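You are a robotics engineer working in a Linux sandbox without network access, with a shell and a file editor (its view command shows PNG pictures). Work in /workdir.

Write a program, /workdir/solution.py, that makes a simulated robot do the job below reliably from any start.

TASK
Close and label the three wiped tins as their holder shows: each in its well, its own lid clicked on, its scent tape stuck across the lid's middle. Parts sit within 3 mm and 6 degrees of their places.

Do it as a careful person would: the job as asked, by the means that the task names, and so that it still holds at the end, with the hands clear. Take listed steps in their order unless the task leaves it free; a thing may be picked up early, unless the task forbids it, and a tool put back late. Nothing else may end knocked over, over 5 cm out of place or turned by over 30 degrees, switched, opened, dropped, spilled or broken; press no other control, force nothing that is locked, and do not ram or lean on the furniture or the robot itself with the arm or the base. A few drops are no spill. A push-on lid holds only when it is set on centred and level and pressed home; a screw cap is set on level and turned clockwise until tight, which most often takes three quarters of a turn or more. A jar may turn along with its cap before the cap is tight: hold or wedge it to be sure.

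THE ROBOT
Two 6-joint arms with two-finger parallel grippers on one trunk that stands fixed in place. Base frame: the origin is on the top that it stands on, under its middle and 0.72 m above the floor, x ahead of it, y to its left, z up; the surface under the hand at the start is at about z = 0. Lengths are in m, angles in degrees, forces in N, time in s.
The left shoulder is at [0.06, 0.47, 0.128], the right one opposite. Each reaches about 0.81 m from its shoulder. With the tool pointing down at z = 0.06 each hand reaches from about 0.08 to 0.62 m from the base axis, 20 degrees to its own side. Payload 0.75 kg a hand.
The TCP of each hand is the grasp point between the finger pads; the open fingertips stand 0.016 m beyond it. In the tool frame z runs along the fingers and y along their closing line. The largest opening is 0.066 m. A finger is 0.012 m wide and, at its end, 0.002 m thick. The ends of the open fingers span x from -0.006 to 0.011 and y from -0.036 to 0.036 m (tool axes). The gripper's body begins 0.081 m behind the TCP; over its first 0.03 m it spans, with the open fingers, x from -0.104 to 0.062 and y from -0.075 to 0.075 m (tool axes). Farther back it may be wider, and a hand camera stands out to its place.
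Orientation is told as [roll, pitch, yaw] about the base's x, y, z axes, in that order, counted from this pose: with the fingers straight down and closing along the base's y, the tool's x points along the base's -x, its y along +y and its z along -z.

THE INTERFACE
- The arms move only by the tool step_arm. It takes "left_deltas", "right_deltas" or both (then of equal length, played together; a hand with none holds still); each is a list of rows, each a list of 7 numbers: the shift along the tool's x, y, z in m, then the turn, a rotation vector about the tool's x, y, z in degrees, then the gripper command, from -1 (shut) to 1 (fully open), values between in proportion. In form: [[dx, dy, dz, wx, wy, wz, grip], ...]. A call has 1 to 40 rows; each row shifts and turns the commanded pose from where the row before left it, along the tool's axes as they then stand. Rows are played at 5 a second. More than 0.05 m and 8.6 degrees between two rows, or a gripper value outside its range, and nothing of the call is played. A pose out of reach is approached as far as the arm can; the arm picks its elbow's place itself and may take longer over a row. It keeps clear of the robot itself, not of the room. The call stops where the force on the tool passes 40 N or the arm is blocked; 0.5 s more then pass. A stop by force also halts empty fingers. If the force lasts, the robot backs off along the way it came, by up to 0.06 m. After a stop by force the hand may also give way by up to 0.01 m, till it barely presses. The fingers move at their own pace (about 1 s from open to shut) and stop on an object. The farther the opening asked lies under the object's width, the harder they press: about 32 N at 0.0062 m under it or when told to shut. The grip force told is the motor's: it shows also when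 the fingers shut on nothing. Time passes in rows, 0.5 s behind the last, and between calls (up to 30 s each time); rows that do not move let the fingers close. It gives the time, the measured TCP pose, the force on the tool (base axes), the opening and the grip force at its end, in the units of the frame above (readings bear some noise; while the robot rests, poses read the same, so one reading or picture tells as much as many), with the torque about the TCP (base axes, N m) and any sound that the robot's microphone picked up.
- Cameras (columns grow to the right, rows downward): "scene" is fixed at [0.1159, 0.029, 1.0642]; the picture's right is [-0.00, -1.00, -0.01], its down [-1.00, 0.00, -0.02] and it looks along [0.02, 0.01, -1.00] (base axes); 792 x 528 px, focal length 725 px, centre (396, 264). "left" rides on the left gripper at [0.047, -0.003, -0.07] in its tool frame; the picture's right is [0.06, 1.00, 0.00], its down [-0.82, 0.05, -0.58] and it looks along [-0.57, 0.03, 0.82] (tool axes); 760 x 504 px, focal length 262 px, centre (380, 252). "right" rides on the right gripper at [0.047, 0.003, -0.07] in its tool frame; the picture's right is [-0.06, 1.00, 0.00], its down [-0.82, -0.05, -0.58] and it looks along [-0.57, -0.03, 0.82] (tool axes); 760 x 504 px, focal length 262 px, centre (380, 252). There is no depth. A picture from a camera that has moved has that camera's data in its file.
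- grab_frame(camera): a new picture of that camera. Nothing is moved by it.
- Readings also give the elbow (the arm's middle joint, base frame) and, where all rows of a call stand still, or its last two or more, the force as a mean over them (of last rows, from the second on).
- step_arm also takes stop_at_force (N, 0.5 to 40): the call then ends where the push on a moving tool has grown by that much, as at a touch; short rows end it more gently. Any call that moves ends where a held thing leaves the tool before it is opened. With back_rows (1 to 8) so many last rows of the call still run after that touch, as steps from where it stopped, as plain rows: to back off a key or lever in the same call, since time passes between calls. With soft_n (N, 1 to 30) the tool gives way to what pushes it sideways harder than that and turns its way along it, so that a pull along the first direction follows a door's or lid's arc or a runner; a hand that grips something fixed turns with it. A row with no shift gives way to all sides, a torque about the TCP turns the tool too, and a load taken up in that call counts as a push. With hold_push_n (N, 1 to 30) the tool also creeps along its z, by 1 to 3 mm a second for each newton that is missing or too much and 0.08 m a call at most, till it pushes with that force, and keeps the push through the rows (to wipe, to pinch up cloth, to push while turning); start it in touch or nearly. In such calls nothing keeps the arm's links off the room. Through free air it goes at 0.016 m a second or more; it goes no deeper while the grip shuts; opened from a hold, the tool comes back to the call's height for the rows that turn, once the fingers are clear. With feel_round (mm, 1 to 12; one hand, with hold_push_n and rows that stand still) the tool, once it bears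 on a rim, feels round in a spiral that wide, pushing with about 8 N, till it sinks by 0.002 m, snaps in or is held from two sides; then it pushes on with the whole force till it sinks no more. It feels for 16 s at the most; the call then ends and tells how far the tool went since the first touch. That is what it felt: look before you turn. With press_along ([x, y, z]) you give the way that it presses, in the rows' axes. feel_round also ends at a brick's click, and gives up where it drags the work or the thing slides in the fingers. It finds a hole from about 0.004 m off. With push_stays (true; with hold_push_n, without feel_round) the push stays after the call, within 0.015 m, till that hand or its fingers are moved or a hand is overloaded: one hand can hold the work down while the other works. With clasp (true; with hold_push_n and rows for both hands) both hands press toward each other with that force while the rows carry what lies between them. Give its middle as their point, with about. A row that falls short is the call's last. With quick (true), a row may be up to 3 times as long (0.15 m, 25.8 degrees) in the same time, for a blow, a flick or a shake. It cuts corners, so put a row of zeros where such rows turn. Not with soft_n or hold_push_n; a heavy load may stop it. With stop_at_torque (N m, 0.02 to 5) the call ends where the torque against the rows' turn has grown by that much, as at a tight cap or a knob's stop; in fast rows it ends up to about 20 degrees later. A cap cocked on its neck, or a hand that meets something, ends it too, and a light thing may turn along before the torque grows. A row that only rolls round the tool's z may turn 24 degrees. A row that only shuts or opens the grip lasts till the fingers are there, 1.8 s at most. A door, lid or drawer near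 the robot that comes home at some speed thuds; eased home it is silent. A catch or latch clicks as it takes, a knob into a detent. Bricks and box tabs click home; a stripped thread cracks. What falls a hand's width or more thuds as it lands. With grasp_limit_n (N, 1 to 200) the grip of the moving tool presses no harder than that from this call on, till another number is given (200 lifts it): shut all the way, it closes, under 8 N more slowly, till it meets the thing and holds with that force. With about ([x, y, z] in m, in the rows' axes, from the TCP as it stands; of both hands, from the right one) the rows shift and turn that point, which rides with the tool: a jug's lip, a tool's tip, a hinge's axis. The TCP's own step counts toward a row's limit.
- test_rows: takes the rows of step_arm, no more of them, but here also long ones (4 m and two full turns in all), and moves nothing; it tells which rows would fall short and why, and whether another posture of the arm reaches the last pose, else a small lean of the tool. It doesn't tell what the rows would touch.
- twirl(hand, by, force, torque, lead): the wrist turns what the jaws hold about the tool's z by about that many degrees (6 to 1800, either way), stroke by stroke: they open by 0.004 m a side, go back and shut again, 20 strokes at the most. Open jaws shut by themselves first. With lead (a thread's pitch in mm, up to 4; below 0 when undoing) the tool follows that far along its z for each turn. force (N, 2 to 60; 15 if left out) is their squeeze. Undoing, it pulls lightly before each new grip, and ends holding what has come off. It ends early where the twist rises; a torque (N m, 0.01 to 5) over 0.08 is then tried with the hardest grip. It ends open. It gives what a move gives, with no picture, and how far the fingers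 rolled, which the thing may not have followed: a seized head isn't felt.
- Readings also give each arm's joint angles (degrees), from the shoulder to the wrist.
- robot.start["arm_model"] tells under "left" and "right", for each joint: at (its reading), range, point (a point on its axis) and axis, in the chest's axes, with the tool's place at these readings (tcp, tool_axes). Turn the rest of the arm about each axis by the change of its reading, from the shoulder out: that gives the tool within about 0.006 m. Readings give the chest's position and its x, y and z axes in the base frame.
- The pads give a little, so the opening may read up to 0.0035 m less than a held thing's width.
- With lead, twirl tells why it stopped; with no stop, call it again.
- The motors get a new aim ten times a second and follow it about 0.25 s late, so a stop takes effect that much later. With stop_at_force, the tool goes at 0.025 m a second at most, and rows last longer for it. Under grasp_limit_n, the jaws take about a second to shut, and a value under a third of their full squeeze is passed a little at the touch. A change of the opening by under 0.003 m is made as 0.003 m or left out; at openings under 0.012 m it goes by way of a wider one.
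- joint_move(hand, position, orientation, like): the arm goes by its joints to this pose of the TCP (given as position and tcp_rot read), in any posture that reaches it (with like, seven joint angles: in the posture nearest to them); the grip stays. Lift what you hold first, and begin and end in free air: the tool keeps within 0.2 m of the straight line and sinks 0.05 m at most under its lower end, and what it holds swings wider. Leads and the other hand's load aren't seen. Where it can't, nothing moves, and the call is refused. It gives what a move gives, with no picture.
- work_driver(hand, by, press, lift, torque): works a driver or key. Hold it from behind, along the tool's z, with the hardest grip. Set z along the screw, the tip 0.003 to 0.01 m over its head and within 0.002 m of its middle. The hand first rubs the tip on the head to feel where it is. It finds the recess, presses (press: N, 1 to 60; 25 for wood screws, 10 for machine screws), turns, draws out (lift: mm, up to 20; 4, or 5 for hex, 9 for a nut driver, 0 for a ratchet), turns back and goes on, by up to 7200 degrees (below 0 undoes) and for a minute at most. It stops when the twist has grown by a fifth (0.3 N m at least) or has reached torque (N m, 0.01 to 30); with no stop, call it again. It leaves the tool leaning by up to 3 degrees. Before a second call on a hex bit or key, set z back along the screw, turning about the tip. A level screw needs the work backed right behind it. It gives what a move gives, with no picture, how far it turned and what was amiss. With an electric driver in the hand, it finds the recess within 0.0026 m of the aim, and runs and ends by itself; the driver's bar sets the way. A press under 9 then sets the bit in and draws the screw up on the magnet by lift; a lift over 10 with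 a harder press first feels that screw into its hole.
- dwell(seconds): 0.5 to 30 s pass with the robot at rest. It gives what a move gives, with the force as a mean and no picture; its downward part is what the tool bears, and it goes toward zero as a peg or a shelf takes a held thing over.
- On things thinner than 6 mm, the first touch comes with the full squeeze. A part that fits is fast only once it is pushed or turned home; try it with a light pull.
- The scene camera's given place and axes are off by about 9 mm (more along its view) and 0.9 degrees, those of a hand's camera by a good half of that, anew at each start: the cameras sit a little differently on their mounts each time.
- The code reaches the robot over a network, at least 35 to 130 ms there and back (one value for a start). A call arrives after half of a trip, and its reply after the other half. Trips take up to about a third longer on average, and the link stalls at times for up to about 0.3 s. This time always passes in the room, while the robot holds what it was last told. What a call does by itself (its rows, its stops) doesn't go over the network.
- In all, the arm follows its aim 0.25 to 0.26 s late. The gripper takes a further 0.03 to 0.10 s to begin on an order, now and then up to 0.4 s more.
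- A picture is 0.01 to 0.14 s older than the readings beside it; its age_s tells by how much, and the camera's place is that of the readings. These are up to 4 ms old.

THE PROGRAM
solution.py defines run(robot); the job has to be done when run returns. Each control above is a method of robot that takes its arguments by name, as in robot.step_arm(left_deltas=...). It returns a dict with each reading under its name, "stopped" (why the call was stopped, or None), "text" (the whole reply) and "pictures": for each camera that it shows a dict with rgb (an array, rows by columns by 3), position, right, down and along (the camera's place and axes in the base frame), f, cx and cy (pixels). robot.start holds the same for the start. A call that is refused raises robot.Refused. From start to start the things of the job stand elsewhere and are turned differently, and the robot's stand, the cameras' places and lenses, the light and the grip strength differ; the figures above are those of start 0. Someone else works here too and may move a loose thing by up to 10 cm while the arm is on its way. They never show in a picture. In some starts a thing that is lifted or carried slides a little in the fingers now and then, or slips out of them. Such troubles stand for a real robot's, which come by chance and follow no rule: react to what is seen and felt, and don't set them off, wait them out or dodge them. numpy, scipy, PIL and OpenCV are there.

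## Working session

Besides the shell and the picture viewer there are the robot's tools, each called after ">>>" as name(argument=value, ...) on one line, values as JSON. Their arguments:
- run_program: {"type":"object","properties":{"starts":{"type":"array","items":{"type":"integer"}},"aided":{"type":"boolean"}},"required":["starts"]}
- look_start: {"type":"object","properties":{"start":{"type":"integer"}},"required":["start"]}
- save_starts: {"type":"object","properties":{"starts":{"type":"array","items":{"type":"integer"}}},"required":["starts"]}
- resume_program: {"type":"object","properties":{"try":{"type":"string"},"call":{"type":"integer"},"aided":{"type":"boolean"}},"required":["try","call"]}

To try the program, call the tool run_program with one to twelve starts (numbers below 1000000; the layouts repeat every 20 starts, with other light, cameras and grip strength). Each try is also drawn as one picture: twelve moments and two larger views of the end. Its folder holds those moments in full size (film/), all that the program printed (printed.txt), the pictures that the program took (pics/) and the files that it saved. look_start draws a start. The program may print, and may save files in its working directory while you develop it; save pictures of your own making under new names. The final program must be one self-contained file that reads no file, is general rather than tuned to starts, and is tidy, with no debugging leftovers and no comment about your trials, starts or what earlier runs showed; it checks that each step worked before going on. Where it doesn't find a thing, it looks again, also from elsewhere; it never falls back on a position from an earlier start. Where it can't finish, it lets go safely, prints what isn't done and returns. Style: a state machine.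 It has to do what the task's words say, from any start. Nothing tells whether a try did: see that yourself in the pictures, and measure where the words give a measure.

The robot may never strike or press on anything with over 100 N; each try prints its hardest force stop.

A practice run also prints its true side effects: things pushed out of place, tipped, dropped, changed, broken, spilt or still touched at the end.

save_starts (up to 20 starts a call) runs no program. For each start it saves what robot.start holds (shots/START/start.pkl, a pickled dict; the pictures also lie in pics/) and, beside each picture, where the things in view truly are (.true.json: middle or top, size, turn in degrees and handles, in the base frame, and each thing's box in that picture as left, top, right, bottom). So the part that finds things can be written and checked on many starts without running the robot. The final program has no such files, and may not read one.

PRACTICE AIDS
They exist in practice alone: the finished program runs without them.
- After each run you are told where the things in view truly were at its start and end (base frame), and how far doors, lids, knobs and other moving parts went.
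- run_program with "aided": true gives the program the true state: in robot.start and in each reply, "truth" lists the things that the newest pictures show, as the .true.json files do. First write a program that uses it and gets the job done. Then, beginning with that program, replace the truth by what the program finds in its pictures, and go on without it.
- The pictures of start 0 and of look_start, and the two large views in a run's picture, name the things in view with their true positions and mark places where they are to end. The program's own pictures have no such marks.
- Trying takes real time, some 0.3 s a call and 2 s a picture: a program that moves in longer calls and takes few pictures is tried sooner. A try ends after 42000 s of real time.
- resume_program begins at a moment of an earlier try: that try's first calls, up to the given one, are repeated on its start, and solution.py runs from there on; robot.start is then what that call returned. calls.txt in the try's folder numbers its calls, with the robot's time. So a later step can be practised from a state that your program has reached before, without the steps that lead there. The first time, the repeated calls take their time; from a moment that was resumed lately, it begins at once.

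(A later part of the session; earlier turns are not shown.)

```bash
cd /workdir; cat src/p4_scene.py; cat dev/dbg.py
```

```text
# ---------------------------------------------------------------- finding the things

LOOK_MIDDLE = Pose((0.004, 0, 0))      # a tape's look is the plan view of the part that the fingers leave in sight
LOOK_HALF, LOOK_STEP = (0.019, 0.008), 0.0005


class HandView(View):
    """A new picture of a hand's camera."""

    def __init__(self, arm):
        self.picture = arm.robot.grab_frame(camera=arm.side)["pictures"][arm.side]
        super().__init__(self.picture)
        self.arm, self.q, self.width = arm, arm.q, arm.width
        arm.belief.loosen(arm.side, Belief.ARM_DRIFT)
        if arm.mount:
            self.place()

    def place(self):
        """Put the camera where it is believed to have been, and mask the fingers."""
        tcp = self.arm.true_pose(self.q, self.arm.belief[self.arm.side])
        self.camera = tcp @ self.arm.mount
        for side in (-1, 1):
            self.hide(tcp(finger_body(side, self.width)), 4)


class Scene:
    """Finds the things and keeps the belief about them. A tin, lid or tape is named by its kind and its well's number."""

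    def __init__(self, robot, belief, left, right):
        self.robot, self.belief, self.left, self.right = robot, belief, left, right
        self.filled, self.on_block = set(), {0, 1, 2}
        self.colours, self.words, self.tape_looks = {}, {}, {}

    def look_down(self, arm, spot, height, axes=DOWNWARD):
        """A view of a spot from above, with the fingertips that high; the hand leans as far as the reach calls for."""
        tips = np.array([np.clip(spot[0] + 0.02, 0.16, 0.38), spot[1], height])
        outward = (tips - arm.chain.points[1]) * (1, 1, 0)
        outward /= norm(outward)
        for lean in np.radians(np.arange(0, 50, 8)):
            goal = hand_at(tips - outward * 0.1 * np.tan(lean), turn(np.cross(outward, UP) * lean) @ axes)
            if arm.awkwardness([goal]) < 0.2:
                break
        arm.travel(goal)
        return HandView(arm)

    def overhead(self):
        return View(self.robot.grab_frame(camera="scene")["pictures"]["scene"])

    def well(self, number, height):
        return Pose(self.belief.pose("holder")((WELL_X[number], WELL_Y, height - HOLDER_TOP)))

    def clearance(self, hand):
        """How far the body of a gripper at this pose stays from the lids and from the block under the tapes."""
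        things = [(self.well(number, LID_TOP).p, PARTS["lid"].radius) for number in range(3)]
        things += [(self.belief.pose(("tape", number))((BLOCK_X, 0, 0)), 0.04) for number in range(3)]
        return min(np.hypot(max(norm((point - top)[:2]) - radius, 0), max(point[2] - top[2], 0))
                   for point in hand(GRIPPER_BODY) for top, radius in things)

    def take_in(self, view, name, fit, shift, share, tilt):
        """Update the belief by a fit; a thing that isn't where it was believed to be is taken to have been moved."""
        information = degraded(fit, view.camera, shift, share, tilt)
        if self.belief.update(view, name, fit.pose, information):
            return True
        self.belief.loosen(name, (0.1, 0.1, 0, 40))
        return self.belief.update(view, name, fit.pose, information)

    # the holder

    def fit_holder(self, view, pose, sigma, reaches):
        """Fit those of the holder's edges that the tins in its wells don't hide."""
        points, camera = HOLDER_EDGES.points, pose.inverse()(view.camera.p)
        clear = np.ones(len(points), bool)
        for number, height in itertools.product(self.filled, (0, 0.01, 0.02, 0.03)):
            crossing = points + (camera - points) * height / camera[2]
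            clear &= np.hypot(crossing[:, 0] - WELL_X[number], crossing[:, 1] - WELL_Y) > 0.032
        return view.fit(HOLDER_EDGES[clear], pose, sigma, reaches)

    def search_holder(self, view, guess, reach, yaws, step, unsure):
        """The best fit of the holder within reach of the guess, or None."""
        to_legend, fits = Pose((0, DOT_Y, 0)), []
        for _, legend in search_plan(view, legend_template(step), guess @ to_legend, reach, yaws, step, 3):
            pose = legend @ to_legend.inverse()
            pixels = max(4, 3 * step / view.pixel_size(pose.p))
            sigma = spread(0.03, 0.03, 5, 8) if unsure else spread(0.01, 0.001, 0.5, 4)
            for scale in (0.93, 1, 1.07) if unsure else (1,):
                start = Pose(view.camera.p + (pose.p - view.camera.p) * scale, pose.R)
                fits.append(self.fit_holder(view, start, sigma, (pixels, 0.7 * pixels, 4, 3, 2)))
        return max((fit for fit in fits if fit.quality > 0.6 and fit.visible > 100), key=lambda fit: fit.agreeing, default=None)

    def find_holder(self):
        fit = self.search_holder(self.overhead(), flat(0.27, 0.05, HOLDER_TOP), 0.3, range(0, 360, 4), 0.004, True)
        if fit:
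            ray = fit.pose.p - self.robot.start["pictures"]["scene"]["position"]
            place = fit.pose.p + ray * (HOLDER_TOP - fit.pose.p[2]) / ray[2]
            self.belief.put("holder", flat(*place, fit.pose.yaw), 0.025, 0.0001, 3)
        return fit is not None

    def see_holder(self, view, reach, unsure=False):
        """Measure the holder in a hand's view, searching that far round; unsure says that the camera's pose is rough."""
        believed = self.belief.pose("holder")
        sigma = spread(0.005, 0.005, 2, 2) if unsure else spread(0.005, 0.001, 0.5, 2)
        fits = [self.fit_holder(view, believed, sigma, reaches) for reaches in ((4, 3, 2), (14, 9, 6, 4, 3, 2))]
        fit = max(fits, key=lambda fit: fit.agreeing)
        if fit.quality < 0.8:
            turns = round(100 * reach) * 4
            other = self.search_holder(view, believed, reach, range(-turns, turns + 1, 4), 0.003, unsure)
            fit = other if other and other.quality > fit.quality else fit
        return fit.quality > 0.6 and fit.visible > 40 and self.take_in(view, "holder", fit, 0.00015, 0.002, 0.2)

    def calibrate(self, arm):
        """Find the hand camera's place on the hand, and the arm's errors, from several views of the holder."""
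        side, views, seen = 1 if arm is self.left else -1, [], 0
        stands = [((0.01, 0.04), (0, 8, 0)), ((-0.02, 0.06), (-60, 0, -15)), ((-0.04, 0.02), (0, -15, -10))]
        for height in (0.17, 0.2, 0.15):
            for (x, y), (yaw, pitch, roll) in stands:
                spot = self.belief.pose("holder").p + (x, side * y, 0)
                views.append(self.look_down(arm, spot, height, downward(side * yaw, pitch, side * roll)))
            arm.mount = arm.mount or calibrate_mount([view.picture for view in views], arm.read, arm.width)
            while arm.mount and views:
                view = views.pop(0)
                view.place()
                seen += self.see_holder(view, 0.06, unsure=True)
            if seen >= 3:
                return
        raise Trouble(f"the {arm.side} camera doesn't make out its fingers and the holder")

    def read_legend(self):
        """Note the colour and the word that the holder shows for each well."""
        for number, x in enumerate(WELL_X):
            for yaw in (0, -45, 45):
                view = self.look_down(self.left, self.belief.pose("holder")((x, DOT_Y, 0)), 0.1, downward(yaw))
                if self.see_holder(view, 0.12):
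                    dot, word = (self.belief.pose("holder") @ Pose((x + along, DOT_Y, 0)) for along in (DOT_X, 0.0125))
                    if view.plan(word, 0.04, 0.01, 0.002)[1].all():
                        self.colours["dot", number] = colour_at([view], dot, 0.005)
                        self.words[number] = word_at(view, word, 0.0285, 0.0105)
                        break
            else:
                raise Trouble("the holder's legend can't be read")

    # tins and lids

    def scan(self, centre):
        """Nine views of the region round a point."""
        shifts = [(x, y * way) for x, way in ((-0.07, 1), (-0.01, -1), (0.05, 1)) for y in (-0.09, 0, 0.09)]
        return [self.look_down(self.left, np.add(centre[:2], shift), 0.16) for shift in shifts]

    def rounds_in(self, views, kind, centre, floors):
        """Score, pose and colour of the tins or lids that three of the views agree on."""
        found, part = [], PARTS[kind]
        for floor in floors:
            frame = flat(*centre[:2], floor + part.height)
            scores = np.array([cv2.dilate(ring_scores(view, frame, part.ring, 0.2, 0.001), np.ones((3, 3))) for view in views])
            for score, place in peaks_of(cv2.GaussianBlur(np.sort(scores, 0)[-3:].mean(0), (0, 0), 1), 14, 10):
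                pose, (column, row) = frame @ Pose((*place * 0.001, 0)), place.astype(int) + len(scores[0]) // 2
                best = [views[i] for i in np.argsort(scores[:, row, column])[-3:]]
                fits = [view.fit(part.ring, pose, spread(0.002, 0.001, 0.7, 1), (3, 2, 2)) for view in best]
                found.append(((score + np.mean([fit.agreeing / max(fit.visible, 45) for fit in fits])) / 2, pose))
        return [(score, pose, colour_at(views, pose, 0.014)) for score, pose in best_apart(found, 6, 0.03) if score > 0.45]

    def find_tins_and_lids(self):
        """Find three tins and three lids that stand together, and match their colours with the legend's."""
        dots = np.array([self.colours["dot", number] for number in range(3)])

        def merit(three):
            scores, poses, colours = zip(*three)
            places, off = np.array([pose.p for pose in poses]), np.array(colours) - dots
            return sum(scores) - 2 * norm(places - places.mean(0)) - 0.5 * norm(off - off.mean(0))

        for centre in ((0.28, 0.39), (0.24, 0.3), (0.3, 0.5), (0.3, 0.15)):
            views = self.scan(centre)
            for kind in PARTS:
                found = self.rounds_in(views, kind, centre, (TRAY_FLOOR, 0))
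                three = max(itertools.permutations(found, 3), key=merit, default=None)
                if three and merit(three) > 1 and (kind, 0) not in self.colours:
                    for number, (_, pose, colour) in enumerate(three):
                        self.belief.put((kind, number), pose, 0.003, 0.001)
                        self.colours[kind, number] = colour
            if all((kind, 0) in self.colours for kind in PARTS):
                return
        raise Trouble("three tins and three lids of the legend's colours aren't to be found")

    def find_again(self, name):
        """Search for a tin or lid that was moved or fell."""
        kind, last = name[0], self.belief.pose(name).p
        others = [self.belief.pose((kind, number)).p for number in range(3) if number != name[1]]
        floors = (0, TRAY_FLOOR, WELL_FLOOR, 0.016, HOLDER_TOP, 0.028, 0.034, 0.04, 0.046)
        for centre in (last, (0.28, 0.39), self.belief.pose("holder").p, (0.2, 0.25)):
            found = [(score - 4 * max(norm((pose.p - last)[:2]) - 0.12, 0) - 0.1 * norm(colour - self.colours[name]), pose)
                     for score, pose, colour in self.rounds_in(self.scan(centre), kind, centre, floors)
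                     if all(norm((pose.p - other)[:2]) > 0.02 for other in others)]
            for score, pose in best_apart(found, 1, 0):
                if score > 0.45:
                    return self.belief.put(name, pose, 0.003, 0.002)
        raise Trouble(f"the {kind} isn't to be found")

    def see_round(self, view, name, reach):
        """Measure a tin or lid within reach of its believed place; the fit, or None if it isn't there."""
        ring, believed = PARTS[name[0]].ring, Pose(self.belief.pose(name).p)
        (score, best), *others = peaks_of(ring_scores(view, believed, ring, reach, 0.0007), 2, 3)
        places = [best, np.zeros(2)] + [place for other, place in others if other > score - 0.1]
        fit = max((fit_ring(view, ring, believed.shifted((*place * 0.0007, 0))) for place in places), key=lambda fit: fit.quality)
        return fit if score > 0.4 and fit.quality > 0.45 and self.take_in(view, name, fit, 0.0002, 0.01, 30) else None

    def see_in_well(self, view, name, height, unsure=0.0005):
        """Measure a tin or lid that should be at that height in its well; the fit, or None if it isn't there."""
        self.belief.put(name, self.well(name[1], height), 0.003, unsure)
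        return self.see_round(view, name, 0.008)

    def see_held(self, view, kind, held):
        """The pose in the hand of the tin or lid that was last seen to have this one; None if it is gone."""
        ring, camera, view.camera = PARTS[kind].ring, view.camera, view.arm.mount
        starts = [held.shifted(UP * slide) for slide in (-0.003, 0, 0.003, 0.006)]
        starts = [start @ Pose((*peaks_of(ring_scores(view, start, ring, 0.012, 0.0007), 1, 3)[0][1] * 0.0007, 0)) for start in starts]
        sigma = np.r_[0.004, 0.001, 0.002, np.radians([1, 4, 1])]
        fit = max((view.fit(ring, start, sigma, (6, 4, 3, 2), held) for start in starts), key=lambda fit: fit.agreeing)
        view.camera = camera
        return fit.pose if fit.quality > 0.35 else None

    # tapes

    def find_tapes(self, numbers):
        """Find the tapes for these wells on the block, and tell them apart by their words."""
        def tapes_in(view, spot, reach, step):
            return search_plan(view, tape_template(step), flat(*spot[:2], BLOCK_TOP), reach, range(-60, 61, 10), step, 6)

        spots = [pose.p for _, pose in tapes_in(self.overhead(), (0.25, -0.12), 0.28, 0.0015)]
        middle = np.median(spots[:len(numbers)], 0)
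        for spot in [middle + (ahead, 0, 0) for ahead in (0, 0.035, -0.035)] + spots:
            view = self.look_down(self.right, spot, 0.15)
            fits = [view.fit(TAPE_EDGES, pose, spread(0.004, 0.002, 1, 6), (5, 3, 2))
                    for score, pose in tapes_in(view, spot, 0.13, 0.001) if score > 0.7]
            tapes = [(fit, word_at(view, fit.pose, 0.0225, 0.0075)) for fit in fits if fit.quality > 0.6 and fit.visible > 90]
            matches = itertools.permutations(tapes, len(numbers))
            best = max(matches, default=(), key=lambda match: sum(
                word_likeness(self.words[number], word) for number, (_, word) in zip(numbers, match)))
            for number, (fit, word) in zip(numbers, best):
                self.belief.put(("tape", number), flat(*fit.pose.p[:2], BLOCK_TOP, fit.pose.yaw), 0.005, 0.0003, 3)
                self.take_in(view, ("tape", number), fit, 0.0002, 0.01, 3)
                self.words[number] = word
                self.tape_looks["tape", number] = shade_and_warmth(view.plan(fit.pose @ LOOK_MIDDLE, *LOOK_HALF, LOOK_STEP)[0])
            if best:
                return
        raise Trouble("the tapes aren't to be found")

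    def see_tape(self, view, name, reaches):
        """Measure a tape on the block, and check that it looks more like this tape than like the others."""
        fit = view.fit(TAPE_EDGES, self.belief.pose(name), spread(0.006, 0.001, 0.5, 4), reaches)
        likeness = {other: search_plan(view, look, fit.pose @ LOOK_MIDDLE, 0.002, [0], LOOK_STEP)[0][0]
                    for other, look in self.tape_looks.items()}
        return fit.quality > 0.6 and max(likeness, key=likeness.get) == name and self.take_in(view, name, fit, 0.0002, 0.01, 3)

    def track_tape(self, view, name, guess, sigma):
        """The pose of a tape that has left the block, by its look and its free edges; None if it isn't near the guess."""
        score, pose = search_plan(view, self.tape_looks[name], guess @ LOOK_MIDDLE, 0.012, range(-30, 31, 3), LOOK_STEP)[0]
        seen = TAPE_EDGES[TAPE_EDGES.points[:, 0] > -0.012]
        camera, frame = view.camera, pose @ LOOK_MIDDLE.inverse()
        view.camera = frame.inverse() @ camera
        fit = view.fit(seen, Pose(), sigma, (4, 3, 2))
        view.camera = camera
        return frame @ fit.pose if score > 0.5 else None

    def track_bent_tape(self, view, name, profile, laid):
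        """How far a tape that bends on the lid lies off its guessed pose; None if it isn't made out.

        This goes by the writing, since a glint in the lid's groove can pass for the tape's end.
        """
        x, y = grid(*LOOK_HALF, LOOK_STEP)
        along, creases = x + LOOK_MIDDLE.p[0], np.linspace(-TAPE_LENGTH / 2, TAPE_LENGTH / 2, 4)
        free = along > creases[1] + 0.002
        points = np.dstack([np.interp(along, creases, profile[:, 0]), y, np.interp(along, creases, profile[:, 2])])[free]
        shifts = np.dstack(np.broadcast_arrays(*grid(0.0048, 0.0048, 0.0003), 0)).reshape(-1, 1, 3) @ laid.R.T
        seen = sample(shade_and_warmth(view.rgb.astype(np.float32))[..., 0], view.project(laid(points) + shifts))
        scores = standardised(seen) @ standardised(cv2.GaussianBlur(self.tape_looks[name], (0, 0), 1)[free, 0])
        return shifts[scores.argmax(), 0] if scores.max() > 0.6 else None
# ---- debugging wrapper (dev only)
import pickle, sys
np.set_printoptions(precision=1,suppress=True,linewidth=200)
U=np.array([1e3,1e3,1e3,57.3,57.3,57.3])
class D: n=0; truth=None; log=None; job=None; seen={}; calls=0; t=0
def log(*a): print(f'[{D.calls} {D.t:.0f}s]',*a,file=D.log,flush=True)
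def _things(name):
    T=D.truth or []; T=T['things'] if isinstance(T,dict) else T
    return [t for t in T if t['name']==name]
LABEL={'tin':'wiped tin','lid':'push lid','tape':'scent tape','holder':'tin holder'}
def near(kind,p):
    T=_things(LABEL[kind])
    if not T: return ''
    t=min(T,key=lambda t:norm((np.array(t['centre'])-p)[:2])); return f"T{np.array(t['centre'])*1e3} z{t['foot_top_z']} tilt{t['tilt']} yaw{t['yaw']}"
class Spy:
    def __init__(s,r): s.r=r; s.start=r.start; s.Refused=r.Refused
    def __getattr__(s,k):
        def f(**kw):
            r=getattr(s.r,k)(**kw); D.calls+=1; D.t=r.get('t',D.t)
            if k=='grab_frame': D.truth=r.get('truth')
            ex=[l for l in r['text'].split('\n') if 'heard' in l]
            if r.get('stopped') or ex: log('!!',k,r.get('stopped'),ex)
            return r
        return f
def wrap(cls,name,show):
    f=getattr(cls,name)
    def g(s,*a,**k):
        r=f(s,*a,**k); show(s,r,*a,**k); return r
    g.__name__=name; setattr(cls,name,g)
def dumpview(v,r,arm):
    fr=sys._getframe(2); names=[]
    while fr:
        if type(fr.f_locals.get('self')).__name__ in ('Job','Scene') and fr.f_code.co_name not in ('run','look_down','g'): names.append(fr.f_code.co_name)
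        fr=fr.f_back
    tag='_'.join(names[::-1][:2]); J=D.job
    pic=dict(v.picture); pic['rgb']=cv2.imencode('.png',np.ascontiguousarray(pic['rgb']))[1]
    pickle.dump(dict(pic=pic,cam=vars(v.camera),tool=vars(arm.pose),width=arm.width,truth=D.truth,q=arm.q,side=arm.side,mount=arm.mount and vars(arm.mount),name=J.name,held=J.held and vars(J.held),other=vars(J.right.pose),belief={k:J.belief[k] for k in J.belief.index}),open(f'{D.n:03d}_{tag}.pkl','wb')); log('view',D.n,tag); D.n+=1
wrap(HandView,'__init__',dumpview)
_fit=View.fit
def fit(s,*a,**k):
    D.last=_fit(s,*a,**k); D.fits=getattr(D,'fits',[])[-3:]+[D.last]; fr=sys._getframe(1)
    return D.last
View.fit=fit
wrap(Belief,'update',lambda s,r,v,name,seen,info: log('  upd',name,r,'surprise %.1f'%s.surprise,s[name][:3]*1e3,near(name if name=='holder' else name[0],s[name][:3])))
wrap(Scene,'see_holder',lambda s,r,*a,**k: log('  holder',r,'q %.2f'%D.last.quality,D.last.visible))
wrap(Scene,'see_round',lambda s,r,v,name,*a: log('  round',name,bool(r),'q %.2f %.2f'%(D.fits[-2].quality,D.last.quality),D.last.visible,(r or D.last).pose.p*1e3,'tilt %.1f'%D.last.pose.tilt,near(name[0],D.last.pose.p)))
wrap(Scene,'see_tape',lambda s,r,v,name,reach: log('  tape',name,bool(r),'q %.2f'%D.last.quality,[round(search_plan(v,l,D.last.pose@LOOK_MIDDLE,.002,[0],.0005)[0][0],2) for l in s.tape_looks.values()]))
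wrap(Scene,'see_held',lambda s,r,v,kind,held: log('  held',r and held.twist_to(r)*U,'q %.2f'%max(f.quality for f in D.fits),r and ((v.arm.pose@r).p*1e3),near(kind,v.arm.pose.p)))
wrap(Scene,'track_tape',lambda s,r,v,name,guess,sigma: log('  track',r and np.r_[guess.inverse()(r.p)*1e3,rotvec(guess.R.T@r.R)*57.3],'q %.2f'%D.last.quality,r and (r.p*1e3,round(r.tilt),round(r.yaw)),near('tape',guess.p),'lid',s.belief['lid',name[1]][:3]*1e3,near('lid',guess.p)))
wrap(Scene,'track_bent_tape',lambda s,r,v,name,prof,laid: log('  bent h %.1f'%(prof[1,2]*1e3),'guess',(laid.p-s.belief['lid',name[1]][:3])@laid.R*1e3,'shift',r if r is None else r@laid.R*1e3))
wrap(Scene,'rounds_in',lambda s,r,views,kind,*a: log('  rounds',kind,*[f'\n      {x:.2f} {p.p*1e3} {np.round(c*10)}' for x,p,c in r]))
wrap(Scene,'read_legend',lambda s,r: log('  dots',[np.round(s.colours['dot',i]*10) for i in range(3)]))
wrap(Scene,'calibrate',lambda s,r,arm: log('  cal',arm.side,np.degrees(s.belief[arm.side][:6]),s.belief[arm.side][6:9]*1e3))
wrap(Arm,'easiest',lambda s,r,w,g,c: log('  plan',r,'awk %.1f'%s.awkwardness(g(*r))))
wrap(Arm,'reaches',lambda s,r,*g: r or log('  unreach',s.side))
wrap(Arm,'grip',lambda s,r,o: log('  grip',s.side,o,s.width,s.reply[s.side+'_gripper_force'],s.pose(TIP)*1e3))
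_play=Arm.play
def play(s,aims):
    r=_play(s,aims); fr=sys._getframe(1)
    if fr.f_code.co_name=='push_on': log('  press %.3f'%fr.f_locals['depth'],s.reply['left_contact_force'],s.pose(TIP)*1e3)
    return r
Arm.play=play
wrap(Job,'grasp_angles',lambda s,r,t: log('  angles',r))
wrap(Job,'again',lambda s,r,st,why: log('AGAIN',why))
D.moves=[]
_move0=Arm.move
def move0(s,*goals,**k):
    q0=s.q; r=_move0(s,*goals,**k); fr=sys._getframe(1)
    D.moves.append((D.calls,s.side,fr.f_code.co_name,fr.f_lineno,q0,s.joints_for(goals[-1],s.q),s.q,s.aim,s.pose.twist_to(goals[-1]))); return r
Arm.move=move0
def state(name):
    f=getattr(Job,name)
    def g(s):
        if name!='choose': log('==',name,s.name); pickle.dump(snapshot(s),open(f'state_{D.calls:04d}_{name}.pkl','wb'))
        try: return f(s)
        except Trouble as e: log('TROUBLE',name,e); raise
    g.__name__=name; setattr(Job,name,g)
def peek(name):
    f=getattr(Job,name)
    def g(s):
        r=f(s); HandView(s.left); p=s.belief['lid',s.name[1]][:3]; log('  peek',name,near('tape',p),near('lid',p),near('tin',p)); return r
    g.__name__=name; setattr(Job,name,g)
peek('lower'); peek('release')
def snapshot(J):
    P=lambda d,skip: {k:(('pose',vars(v)) if isinstance(v,Pose) else v) for k,v in d.items() if k not in skip and not callable(v) or isinstance(v,Pose)}
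    return dict(job=P(vars(J),('robot','belief','left','right','scene')),belief=vars(J.belief),scene=P(vars(J.scene),('robot','belief','left','right')),left=P(vars(J.left),('robot','belief','chain','reply','other')),right=P(vars(J.right),('robot','belief','chain','reply','other')),model=J.robot.start['arm_model'],n=D.n,calls=D.calls)
for _n in STATES if 'STATES' in globals() else ('survey','choose','fetch','seat','cap','press','peel','lay','lower','pin','release','rub','inspect','put_back','back_off','stand_by','give_back','withdraw','finish'): state(_n)
def run(robot):
    D.log=open('log.txt','w'); R=globals().get('RESUME')
    if R: d=pickle.load(open(R,'rb')); robot.start['arm_model']=d['model']
    D.job=J=Job(Spy(robot))
    if R:
        for o,k in ((J,'job'),(J.belief,'belief'),(J.scene,'scene'),(J.left,'left'),(J.right,'right')): vars(o).update({a:(Pose(**b[1]) if isinstance(b,tuple) and b and b[0]=='pose' else b) for a,b in d[k].items()})
        D.n,D.calls=d['n'],d['calls']; J.survey=getattr(J,R.split('/')[-1][11:-4])
    J.run(); pickle.dump(D.moves,open('moves.pkl','wb')); log('end',sorted(J.done),dict(J.failures))
```

```bash
cd /workdir; cat src/p2_vision.py
```

```text
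# ---------------------------------------------------------------- edge models

class Edges:
    """Points on a thing's edges with their tangents; sign is +1 where the left side is the brighter, 0 if unknown."""

    def __init__(self, points, tangents, sign=0):
        self.points, self.tangents = points, tangents
        self.sign = np.zeros(len(points)) + sign

    def __add__(self, other):
        return Edges(np.vstack([self.points, other.points]), np.vstack([self.tangents, other.tangents]),
                     np.r_[self.sign, other.sign])

    def __getitem__(self, keep):
        return Edges(self.points[keep], self.tangents[keep], self.sign[keep])

    def placed(self, pose):
        return Edges(pose(self.points), self.tangents @ pose.R.T, self.sign)

    def tolerance(self, pixel_size):
        """How many pixels a point that was found may lie off the model."""
        return 0.8

    def find(self, view, pose, reach):
        """For each point the best step in the picture across it: pixel, normal, whether found, whether in view."""
        pixels, along, normal = view.outline(self.placed(pose))
        offsets = np.arange(-reach - 1, reach + 1.01, 0.5)
        slope = view.slopes(pixels[:, None] + normal[:, None] * offsets[None, :, None], along)
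        strength = np.linalg.norm(slope, axis=2) * (self.sign[:, None] * slope.sum(2) >= 0)
        offset, score = best_peak(strength, offsets[1:-1], reach)
        visible = view.sees(pose(self.points))
        return pixels + normal * offset[:, None], normal, visible & (score > 0.12), visible


class Ring(Edges):
    """A narrow round band that is full of edges and has smooth ground on both sides: a tin's rim, a lid's groove."""

    def __init__(self, inner, outer):
        middle = circle((inner + outer) / 2, 90)
        super().__init__(middle.points, middle.tangents)
        self.radius, self.half = (inner + outer) / 2, (outer - inner) / 2

    def tolerance(self, pixel_size):
        return max(0.9, 0.6 * self.half / pixel_size)

    def find(self, view, pose, reach):
        _, along, normal = view.outline(self.placed(pose))
        pixel = view.pixel_size(pose.p)
        half = round(2 * self.half / pixel + 2.5)
        kernel = np.r_[np.full(6, -0.6 / 6), np.full(2 * half + 1, 1 / (2 * half + 1)), np.full(4, -0.4 / 4), 0, 0]
        steps = np.arange(-round(2 * reach) - half - 7, round(2 * reach) + half + 8) / 2
        across = view.project(pose(self.points[:, None] * (1 + steps * pixel / self.radius)[None, :, None]))
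        power = np.square(view.slopes(across, along)).sum(2)
        busy = power / (power + max(6 * np.median(power[:, :6]), 0.01))
        response = cv2.filter2D(busy, -1, kernel[None].astype(np.float32))[:, half + 6:-half - 6]
        offset, score = best_peak(response, steps[half + 7:-half - 7], 1.5 * reach)
        visible = view.sees(pose(self.points))
        target = view.project(pose(self.points * (1 + offset * pixel / self.radius)[:, None]))
        return target, normal, visible & (score > 0.15), visible


def best_peak(strength, offsets, reach):
    """For each row the place of its best peak, with a liking for those near the middle, and its height."""
    peaks = (strength[:, 1:-1] >= strength[:, :-2]) & (strength[:, 1:-1] > strength[:, 2:])
    score = peaks * strength[:, 1:-1] * np.exp(-0.5 * (offsets[1:-1] / reach) ** 2)
    best, each = score.argmax(1) + 1, np.arange(len(strength))
    before, top, after = (strength[each, best + k] for k in (-1, 0, 1))
    return offsets[best] + 0.25 * (before - after) / np.minimum(before - 2 * top + after, -1e-6), score.max(1)


def line(a, b, count, sign=0):
    a, b = np.array(a, float), np.array(b, float)
    share = (np.arange(count)[:, None] + 0.5) / count
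    return Edges(a + (b - a) * share, np.tile((b - a) / norm(b - a), (count, 1)), sign)


def circle(radius, count, centre=(0, 0, 0)):
    angle = np.arange(count) * 2 * np.pi / count
    cos, sin = np.cos(angle), np.sin(angle)
    return Edges(np.c_[cos, sin, 0 * cos] * radius + centre, np.c_[-sin, cos, 0 * cos])


def rectangle(x0, x1, y0, y1, along, across, sign):
    return (line((x0, y0, 0), (x1, y0, 0), along, sign) + line((x1, y0, 0), (x1, y1, 0), across, sign)
            + line((x1, y1, 0), (x0, y1, 0), along, sign) + line((x0, y1, 0), (x0, y0, 0), across, sign))


def holder_edges():
    x, y = HOLDER_HALF
    edges = rectangle(-LEGEND_X, LEGEND_X, *LEGEND_Y, 60, 14, 1) + line((x, y, 0), (-x, y, 0), 60)
    edges += line((x, -0.02, 0), (x, y, 0), 24) + line((-x, y, 0), (-x, -0.02, 0), 24)
    for well in WELL_X:
        edges += circle(WELL_RADIUS, 56, (well, WELL_Y, 0))
    return edges


def finger_corners(side, width):
    """A finger's two tip corners in the tool frame, and the ways its outer and inner edges run back from them."""
    y = side * (width / 2 + 0.0001)
    return (np.array([0.0084, y, 0.016]), np.array([-0.002, y, 0.016]),
            np.array([0.178, side * 0.517, -1]), np.array([-0.353, side * 0.097, -1]))


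def finger_edges(side, width):
    a, b, outer, inner = finger_corners(side, width)
    return (line(a + outer * 0.028, a + outer * 0.002, 30, -side) + line(a + (b - a) * 0.12, b + (a - b) * 0.12, 14, -side)
            + line(b + inner * 0.002, b + inner * 0.045, 30, -side))


def bent_tape(slope, height):
    """Side view of a tape that is held by one third and rests on its far end: its ends and creases, from the held end on.

    The held third has this slope and ends at this height; the origin is where the tape's middle will lie.
    """
    angles = np.radians(slope - np.outer(np.linspace(0, slope, 200), [0, 1, 1.53])).clip(0)
    angles = angles[np.argmin(abs(np.sin(angles[:, 1:]).sum(1) * TAPE_LENGTH / 3 - height))]
    steps = np.c_[-np.cos(angles), 0 * angles, np.sin(angles)] * TAPE_LENGTH / 3
    return np.cumsum(np.vstack([(TAPE_LENGTH / 2, 0, 0), steps[::-1]]), 0)[::-1]


HOLDER_EDGES = holder_edges()
TAPE_EDGES = rectangle(-TAPE_LENGTH / 2, TAPE_LENGTH / 2, -TAPE_WIDTH / 2, TAPE_WIDTH / 2, 32, 16, 1)

Part = collections.namedtuple("Part", "ring radius height grip_depth")
PARTS = {"tin": Part(Ring(0.0264, 0.0272), 0.028, 0.038, 0.021), "lid": Part(Ring(0.0229, 0.025), 0.029, 0.012, 0.009)}


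# ---------------------------------------------------------------- pictures

class Fit:
    """A fitted pose, the information matrix of its twist, and how many of the edge points in view agree with it."""

    def __init__(self, pose, information, agreeing, visible):
        self.pose, self.information, self.agreeing, self.visible = pose, information, agreeing, visible
        self.quality = agreeing / max(visible, 1)


def grid(half_x, half_y, step):
    """The x and the y of evenly spaced points round the origin."""
    return np.meshgrid(*(np.arange(-round(half / step), round(half / step) + 1) * step for half in (half_x, half_y)))


def standardised(rows):
    """Rows without their mean and of unit length, so that their products are correlations."""
    rows = rows - rows.mean(-1, keepdims=True)
    return rows / (np.linalg.norm(rows, axis=-1, keepdims=True) + 1e-9)


def sample(image, pixels, interpolation=cv2.INTER_LINEAR):
    pixels = np.clip(pixels, -99, 9999).astype(np.float32)
    return cv2.remap(image, pixels[..., 0], pixels[..., 1], interpolation)


class View:
    """A picture, its camera's pose, and a mask of the pixels that are free of the robot and of things in front."""

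    def __init__(self, picture):
        self.rgb = np.ascontiguousarray(picture["rgb"], np.uint8)
        self.image = cv2.GaussianBlur(np.sqrt(self.rgb.astype(np.float32) + 4), (0, 0), 0.7)
        self.camera = Pose(picture["position"], orthonormal([picture[k] for k in ("right", "down", "along")]))
        self.focal, self.centre = picture["f"], np.array([picture["cx"], picture["cy"]]) - 0.5
        self.free = np.pad(np.ones(np.subtract(self.rgb.shape[:2], 8), np.uint8), 4)

    def project(self, points):
        local = (np.asarray(points) - self.camera.p) @ self.camera.R
        return local[..., :2] / np.maximum(local[..., 2:], 1e-3) * self.focal + self.centre

    def pixel_size(self, point):
        return float((point - self.camera.p) @ self.camera.R[:, 2]) / self.focal

    def hide(self, points, margin=3):
        hull = cv2.convexHull(np.clip(self.project(points), -9999, 9999).astype(np.int32))
        cv2.fillConvexPoly(self.free, hull, 0)
        cv2.polylines(self.free, [hull], True, 0, 2 * margin + 1)

    def sees(self, points):
        return sample(self.free, self.project(points)[None], cv2.INTER_NEAREST)[0] > 0

    def plan(self, pose, half_x, half_y, step):
        """The picture as it falls on the pose's xy plane (columns along x, rows along y), and where that is valid."""
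        x, y = grid(half_x, half_y, step)
        pixels = self.project(pose(np.dstack([x, y, 0 * x])))
        magnified = self.focal * step / norm(pose.p - self.camera.p)
        rgb = cv2.GaussianBlur(self.rgb, (0, 0), 0.4 * magnified) if magnified > 1.5 else self.rgb
        return sample(rgb, pixels).astype(np.float32), sample(self.free, pixels, cv2.INTER_NEAREST)

    def outline(self, edges):
        """The edge points' pixels, with the directions along the edge and to its left."""
        pixels = self.project(edges.points)
        along = self.project(edges.points + edges.tangents * 1e-4) - pixels
        along /= np.linalg.norm(along, axis=1, keepdims=True) + 1e-12
        return pixels, along, np.c_[along[:, 1], -along[:, 0]]

    def slopes(self, across, along):
        """The picture's slope on lines of pixels that cross an edge, half a pixel apart."""
        profile = sum(sample(self.image, across + k * along[:, None], cv2.INTER_CUBIC) for k in (-1, 0, 1)) / 3
        return profile[:, 2:] - profile[:, :-2]

    def fit(self, edges, pose, sigma, reaches, prior=None):
        """Move the pose until the edges lie on the picture's; sigma is how far each twist part may leave the prior."""
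        prior, stiffness = prior or pose, np.diag(1 / np.square(sigma))
        for reach in reaches:
            target, normal, found, visible = edges.find(self, pose, reach)
            if found.sum() < 12:
                return Fit(pose, np.zeros((6, 6)), 0, visible.sum())
            target, normal, local_points = target[found], normal[found], edges.points[found]
            for round_ in range(4):
                points = pose(local_points)
                error = ((self.project(points) - target) * normal).sum(1)
                local = (points - self.camera.p) @ self.camera.R
                gradient = np.c_[normal, -(normal * local[:, :2]).sum(1) / local[:, 2]] * self.focal / local[:, 2:]
                gradient = gradient @ self.camera.R.T
                J = np.c_[gradient, np.cross(points - pose.p, gradient)]
                scale = max(reach / (2 + 1.5 * round_), 0.5)
                weight = 1 / (scale ** 2 + error ** 2) / 8      # neighbouring points err alike
                information = J.T @ (J * weight[:, None])
                pull = J.T @ (weight * error) + stiffness @ prior.twist_to(pose)
                pose = pose.twisted(-np.linalg.solve(information + stiffness, pull))
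        agreeing = np.exp(-(error / edges.tolerance(self.pixel_size(pose.p))) ** 2).sum()
        return Fit(pose, information, float(agreeing), visible.sum())


def spread(shift, height, tilt, yaw):
    return np.array([shift, shift, height, np.radians(tilt), np.radians(tilt), np.radians(yaw)])


def correlate(image, valid, template):
    """Normalised correlation of a template with the valid part of an image, for each place of the template's middle."""
    def total(a, b):
        return cv2.filter2D(a, -1, b, borderType=cv2.BORDER_CONSTANT)

    valid, ones = valid.astype(np.float32), np.ones(template.shape[:2], np.float32)
    count = np.maximum(total(valid, ones), 1)
    product = image_power = template_power = 0
    for a, b in zip(cv2.split(image), cv2.split(template)):
        a = (a - a.mean()) * valid
        sum_a, sum_b = total(a, ones), total(valid, b)
        product += total(a, b) - sum_a * sum_b / count
        image_power += total(a * a, ones) - sum_a ** 2 / count
        template_power += total(valid, b * b) - sum_b ** 2 / count
    return product / np.sqrt(np.maximum(image_power, 1e-2) * np.maximum(template_power, 1e-2)) * (count / ones.size) ** 0.3


def peaks_of(score, count, apart):
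    """The best local maxima of a score map: value, and column and row from the map's middle."""
    rows, columns = np.nonzero(score >= cv2.dilate(score, np.ones((2 * apart + 1, 2 * apart + 1))))
    order = np.argsort(-score[rows, columns])[:count]
    middle = (np.array(score.shape[::-1]) - 1) / 2
    return [(float(score[rows[i], columns[i]]), np.array([columns[i], rows[i]]) - middle) for i in order]


def shade_and_warmth(rgb):
    """Two channels that tell the things apart under any light: log brightness, and red against blue."""
    log = np.log(rgb + 12)
    return np.dstack([log.mean(2), log[..., 0] - log[..., 2]]).astype(np.float32)


def paint(half_x, half_y, step, ground, patches):
    """A plan view in shade and warmth: a ground, and patches given as a test on x and y with their colour."""
    x, y = grid(half_x, half_y, step)
    rgb = np.zeros(x.shape + (3,), np.float32) + ground
    for inside, colour in patches:
        rgb[inside(x, y)] = colour
    return shade_and_warmth(rgb)


WOOD, DARK_WOOD, PAPER, WRITING, LINER = (175, 120, 70), (95, 65, 50), (195, 185, 180), (150, 142, 138), (105, 108, 108)


def legend_template(step):
    """The holder's paper strip, which stays in view when tins stand in the wells."""
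    return paint(HOLDER_HALF[0] + 0.012, 0.023, step, WOOD, [
        (lambda x, y: (abs(x) < HOLDER_HALF[0]) & (y + DOT_Y > -HOLDER_HALF[1]), DARK_WOOD),
        (lambda x, y: (abs(x) < LEGEND_X) & (abs(y) < LEGEND_Y[1] - DOT_Y), PAPER)])


def tape_template(step):
    """A tape that sticks out over the block's edge."""
    return paint(0.034, 0.019, step, WOOD, [
        (lambda x, y: x > -0.003, LINER),
        (lambda x, y: (abs(x) < TAPE_LENGTH / 2) & (abs(y) < TAPE_WIDTH / 2), PAPER),
        (lambda x, y: (abs(x) < 0.015) & (abs(y) < 0.005), WRITING)])


def search_plan(view, template, guess, reach, yaws, step, count=1):
    """Poses near the guess at which the template best matches the picture's plan view, best first, with their scores."""
    template = cv2.GaussianBlur(template, (0, 0), 1.0)
    half_y, half_x = np.array(template.shape[:2]) * step / 2
    found = []
    for yaw in yaws:
        frame = guess @ flat(0, 0, 0, yaw)
        rgb, valid = view.plan(frame, half_x + reach, half_y + reach, step)
        score = correlate(cv2.GaussianBlur(shade_and_warmth(rgb), (0, 0), 1.0), cv2.erode(valid, np.ones((3, 3))), template)
        rows, columns = np.array(template.shape[:2]) // 2
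        for value, place in peaks_of(score[rows:-rows, columns:-columns], count, 4):
            found.append((value, frame @ Pose((*place * step, 0))))
    return best_apart(found, count, 0.02)


def best_apart(found, count, apart):
    """The best of these scores and poses, without those that lie near a better one."""
    kept = []
    for score, pose in sorted(found, key=lambda item: -item[0]):
        if len(kept) < count and all(norm((pose.p - other.p)[:2]) > apart for _, other in kept):
            kept.append((score, pose))
    return kept


def calibrate_mount(pictures, tcp, width):
    """The hand camera's true pose in the tool frame, from the open fingers' outline; None if they aren't made out.

    The brightest value of each pixel over several pictures sets the black fingers off from any ground.
    """
    view = View(dict(pictures[-1], rgb=np.max([picture["rgb"] for picture in pictures], 0)))
    view.camera = tcp.inverse() @ view.camera
    edges = finger_edges(-1, width) + finger_edges(1, width)
    level = cv2.GaussianBlur(np.log(view.rgb.max(2).astype(np.float32) + 15), (0, 0), 1.5)
    step = 4 * view.outline(edges)[2] * edges.sign[:, None]
    across, guesses = np.arange(-0.028, 0.028, 0.001), []
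    for depth in np.arange(-0.028, 0.028, 0.002):
        shifts = np.stack(np.meshgrid(across, across, depth), -1).reshape(-1, 1, 3) @ view.camera.R.T
        pixels = view.project(edges.points + shifts)
        score = np.minimum(sample(level, pixels + step) - sample(level, pixels - step), 0.7).sum(1)
        guesses.append((score.max(), Pose(shifts[score.argmax(), 0])))
    fits = [view.fit(edges, guess, spread(0.02, 0.02, 0.4, 0.4), (8, 6, 4, 3, 2), Pose())
            for _, guess in sorted(guesses, key=lambda item: -item[0])[:5]]
    best = max(fits, key=lambda fit: fit.agreeing)
    return best.pose.inverse() @ view.camera if best.quality > 0.75 else None


def finger_body(side, width):
    """Points whose hull holds a finger, as far as its own camera sees it."""
    a, b, outer, inner = finger_corners(side, width)
    thick = np.array([0, side * 0.002, 0])
    return np.array([a, b, a + thick, b + thick, a + outer * 0.06, b + inner * 0.095, b + inner * 0.095 + thick * 30])


def ring_scores(view, frame, ring, half, step):
    """For each place in the frame's plane, how well the picture's edges run round it as this ring's would."""
    border = round(0.032 / step)
    rgb, valid = view.plan(frame, half + border * step, half + border * step, step)
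    valid = cv2.erode(valid, np.ones((3, 3))).astype(np.float32)
    smooth = cv2.GaussianBlur(np.sqrt(rgb + 4), (0, 0), 0.7)
    gx, gy = cv2.Sobel(smooth, -1, 1, 0) / 8, cv2.Sobel(smooth, -1, 0, 1) / 8
    weight = valid / ((gx * gx + gy * gy).sum(2) + 0.02)
    x, y = grid(border * step, border * step, step)
    radius, angle = np.hypot(x, y), np.arctan2(y, x)
    band = np.exp(-0.5 * (np.maximum(abs(radius - ring.radius) - ring.half, 0) / (0.7 * step)) ** 2)

    def total(image, kernel):
        return cv2.filter2D(image, -1, (kernel / band.sum()).astype(np.float32))[border:-border, border:-border]

    score = total((gx * gx - gy * gy).sum(2) * weight, band * np.cos(2 * angle))
    score += total((2 * gx * gy).sum(2) * weight, band * np.sin(2 * angle))
    return score / np.sqrt(np.maximum(total(valid, band), 0.3))


def fit_ring(view, ring, guess):
    """Fit a ring that is level, or else one that is tilted if that agrees clearly better."""
    level = view.fit(ring, guess, spread(0.003, 0.002, 0.7, 1), (4, 3, 2))
    tilted = view.fit(ring, level.pose, spread(0.003, 0.002, 10, 1), (4, 4, 3, 2), guess)
    return tilted if tilted.quality > level.quality + 0.1 else level


def groove_middle(view, guess):
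    """The exact middle of a level lid's top, within a few millimetres of the guess, by the dark lines of its groove."""
    step, half = 0.0002, 0.034
    shade = shade_and_warmth(view.plan(Pose(guess), half, half, step)[0])[..., 0]
    radii = np.arange(0.021, 0.0267, 0.0003)
    template = standardised(-sum(np.exp(-0.5 * ((radii - radius) / 0.0006) ** 2) for radius in GROOVE_LINES))
    spokes = (circle(1, 180).points[:, None, :2] * radii[:, None]).reshape(-1, 2)
    best = np.zeros(2)
    for reach, pace in ((0.004, 0.0005), (0.0008, 0.0001)):
        shifts = best + np.dstack(grid(reach, reach, pace)).reshape(-1, 2)
        sectors = sample(shade, (spokes + shifts[:, None] + half) / step).reshape(len(shifts), 45, 4, -1).mean(2)
        best = shifts[np.square(np.maximum(standardised(sectors) @ template, 0)).sum(1).argmax()]
    return guess + (*best, 0)


def cylinder(top, part):
    """Points round a tin or lid whose top has this pose."""
    rim = circle(part.radius, 24).points
    return top(np.vstack([rim, rim - UP * part.height]))


def colour_at(views, pose, half):
    """The median shade and warmth of a square, over the views that see it."""
    plans = [view.plan(pose, half, half, half / 8) for view in views]
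    seen = np.vstack([shade_and_warmth(rgb)[valid > 0] for rgb, valid in plans])
    return np.median(seen, 0) if len(seen) else np.full(2, 9.0)


def word_at(view, pose, half_x, half_y):
    """The writing on a patch of paper, brought to a standard size and strength, and its log width over height."""
    grey = view.plan(pose, half_x, half_y, 0.0003)[0].mean(2)
    ink = np.maximum(0.8 - grey / np.percentile(grey, 80), 1e-6)
    moments = cv2.moments(ink)
    middle = np.array([moments["m10"], moments["m01"]]) / moments["m00"]
    size = np.sqrt(np.array([moments["mu20"], moments["mu02"]]) / moments["m00"])
    standard = np.dstack(np.meshgrid(np.linspace(-2, 2, 96), np.linspace(-2, 2, 32)))
    ink = cv2.GaussianBlur(sample(ink, middle + standard * size), (0, 0), 2.0)
    return standardised(ink.ravel()), np.log(size[0] / size[1])


def word_likeness(a, b):
    return float(a[0] @ b[0]) - (a[1] - b[1]) ** 2


def degraded(fit, camera, shift, along, tilt):
    """A fit's information, allowing for errors of the model: a shift, a share of the distance, and a tilt in degrees."""
    ray = np.r_[fit.pose.p - camera.p, 0, 0, 0] * along
    noise = np.diag(np.square(spread(shift, shift, tilt, 0.3 * tilt))) + np.outer(ray, ray)
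    return np.linalg.solve(np.eye(6) + fit.information @ noise, fit.information)
```

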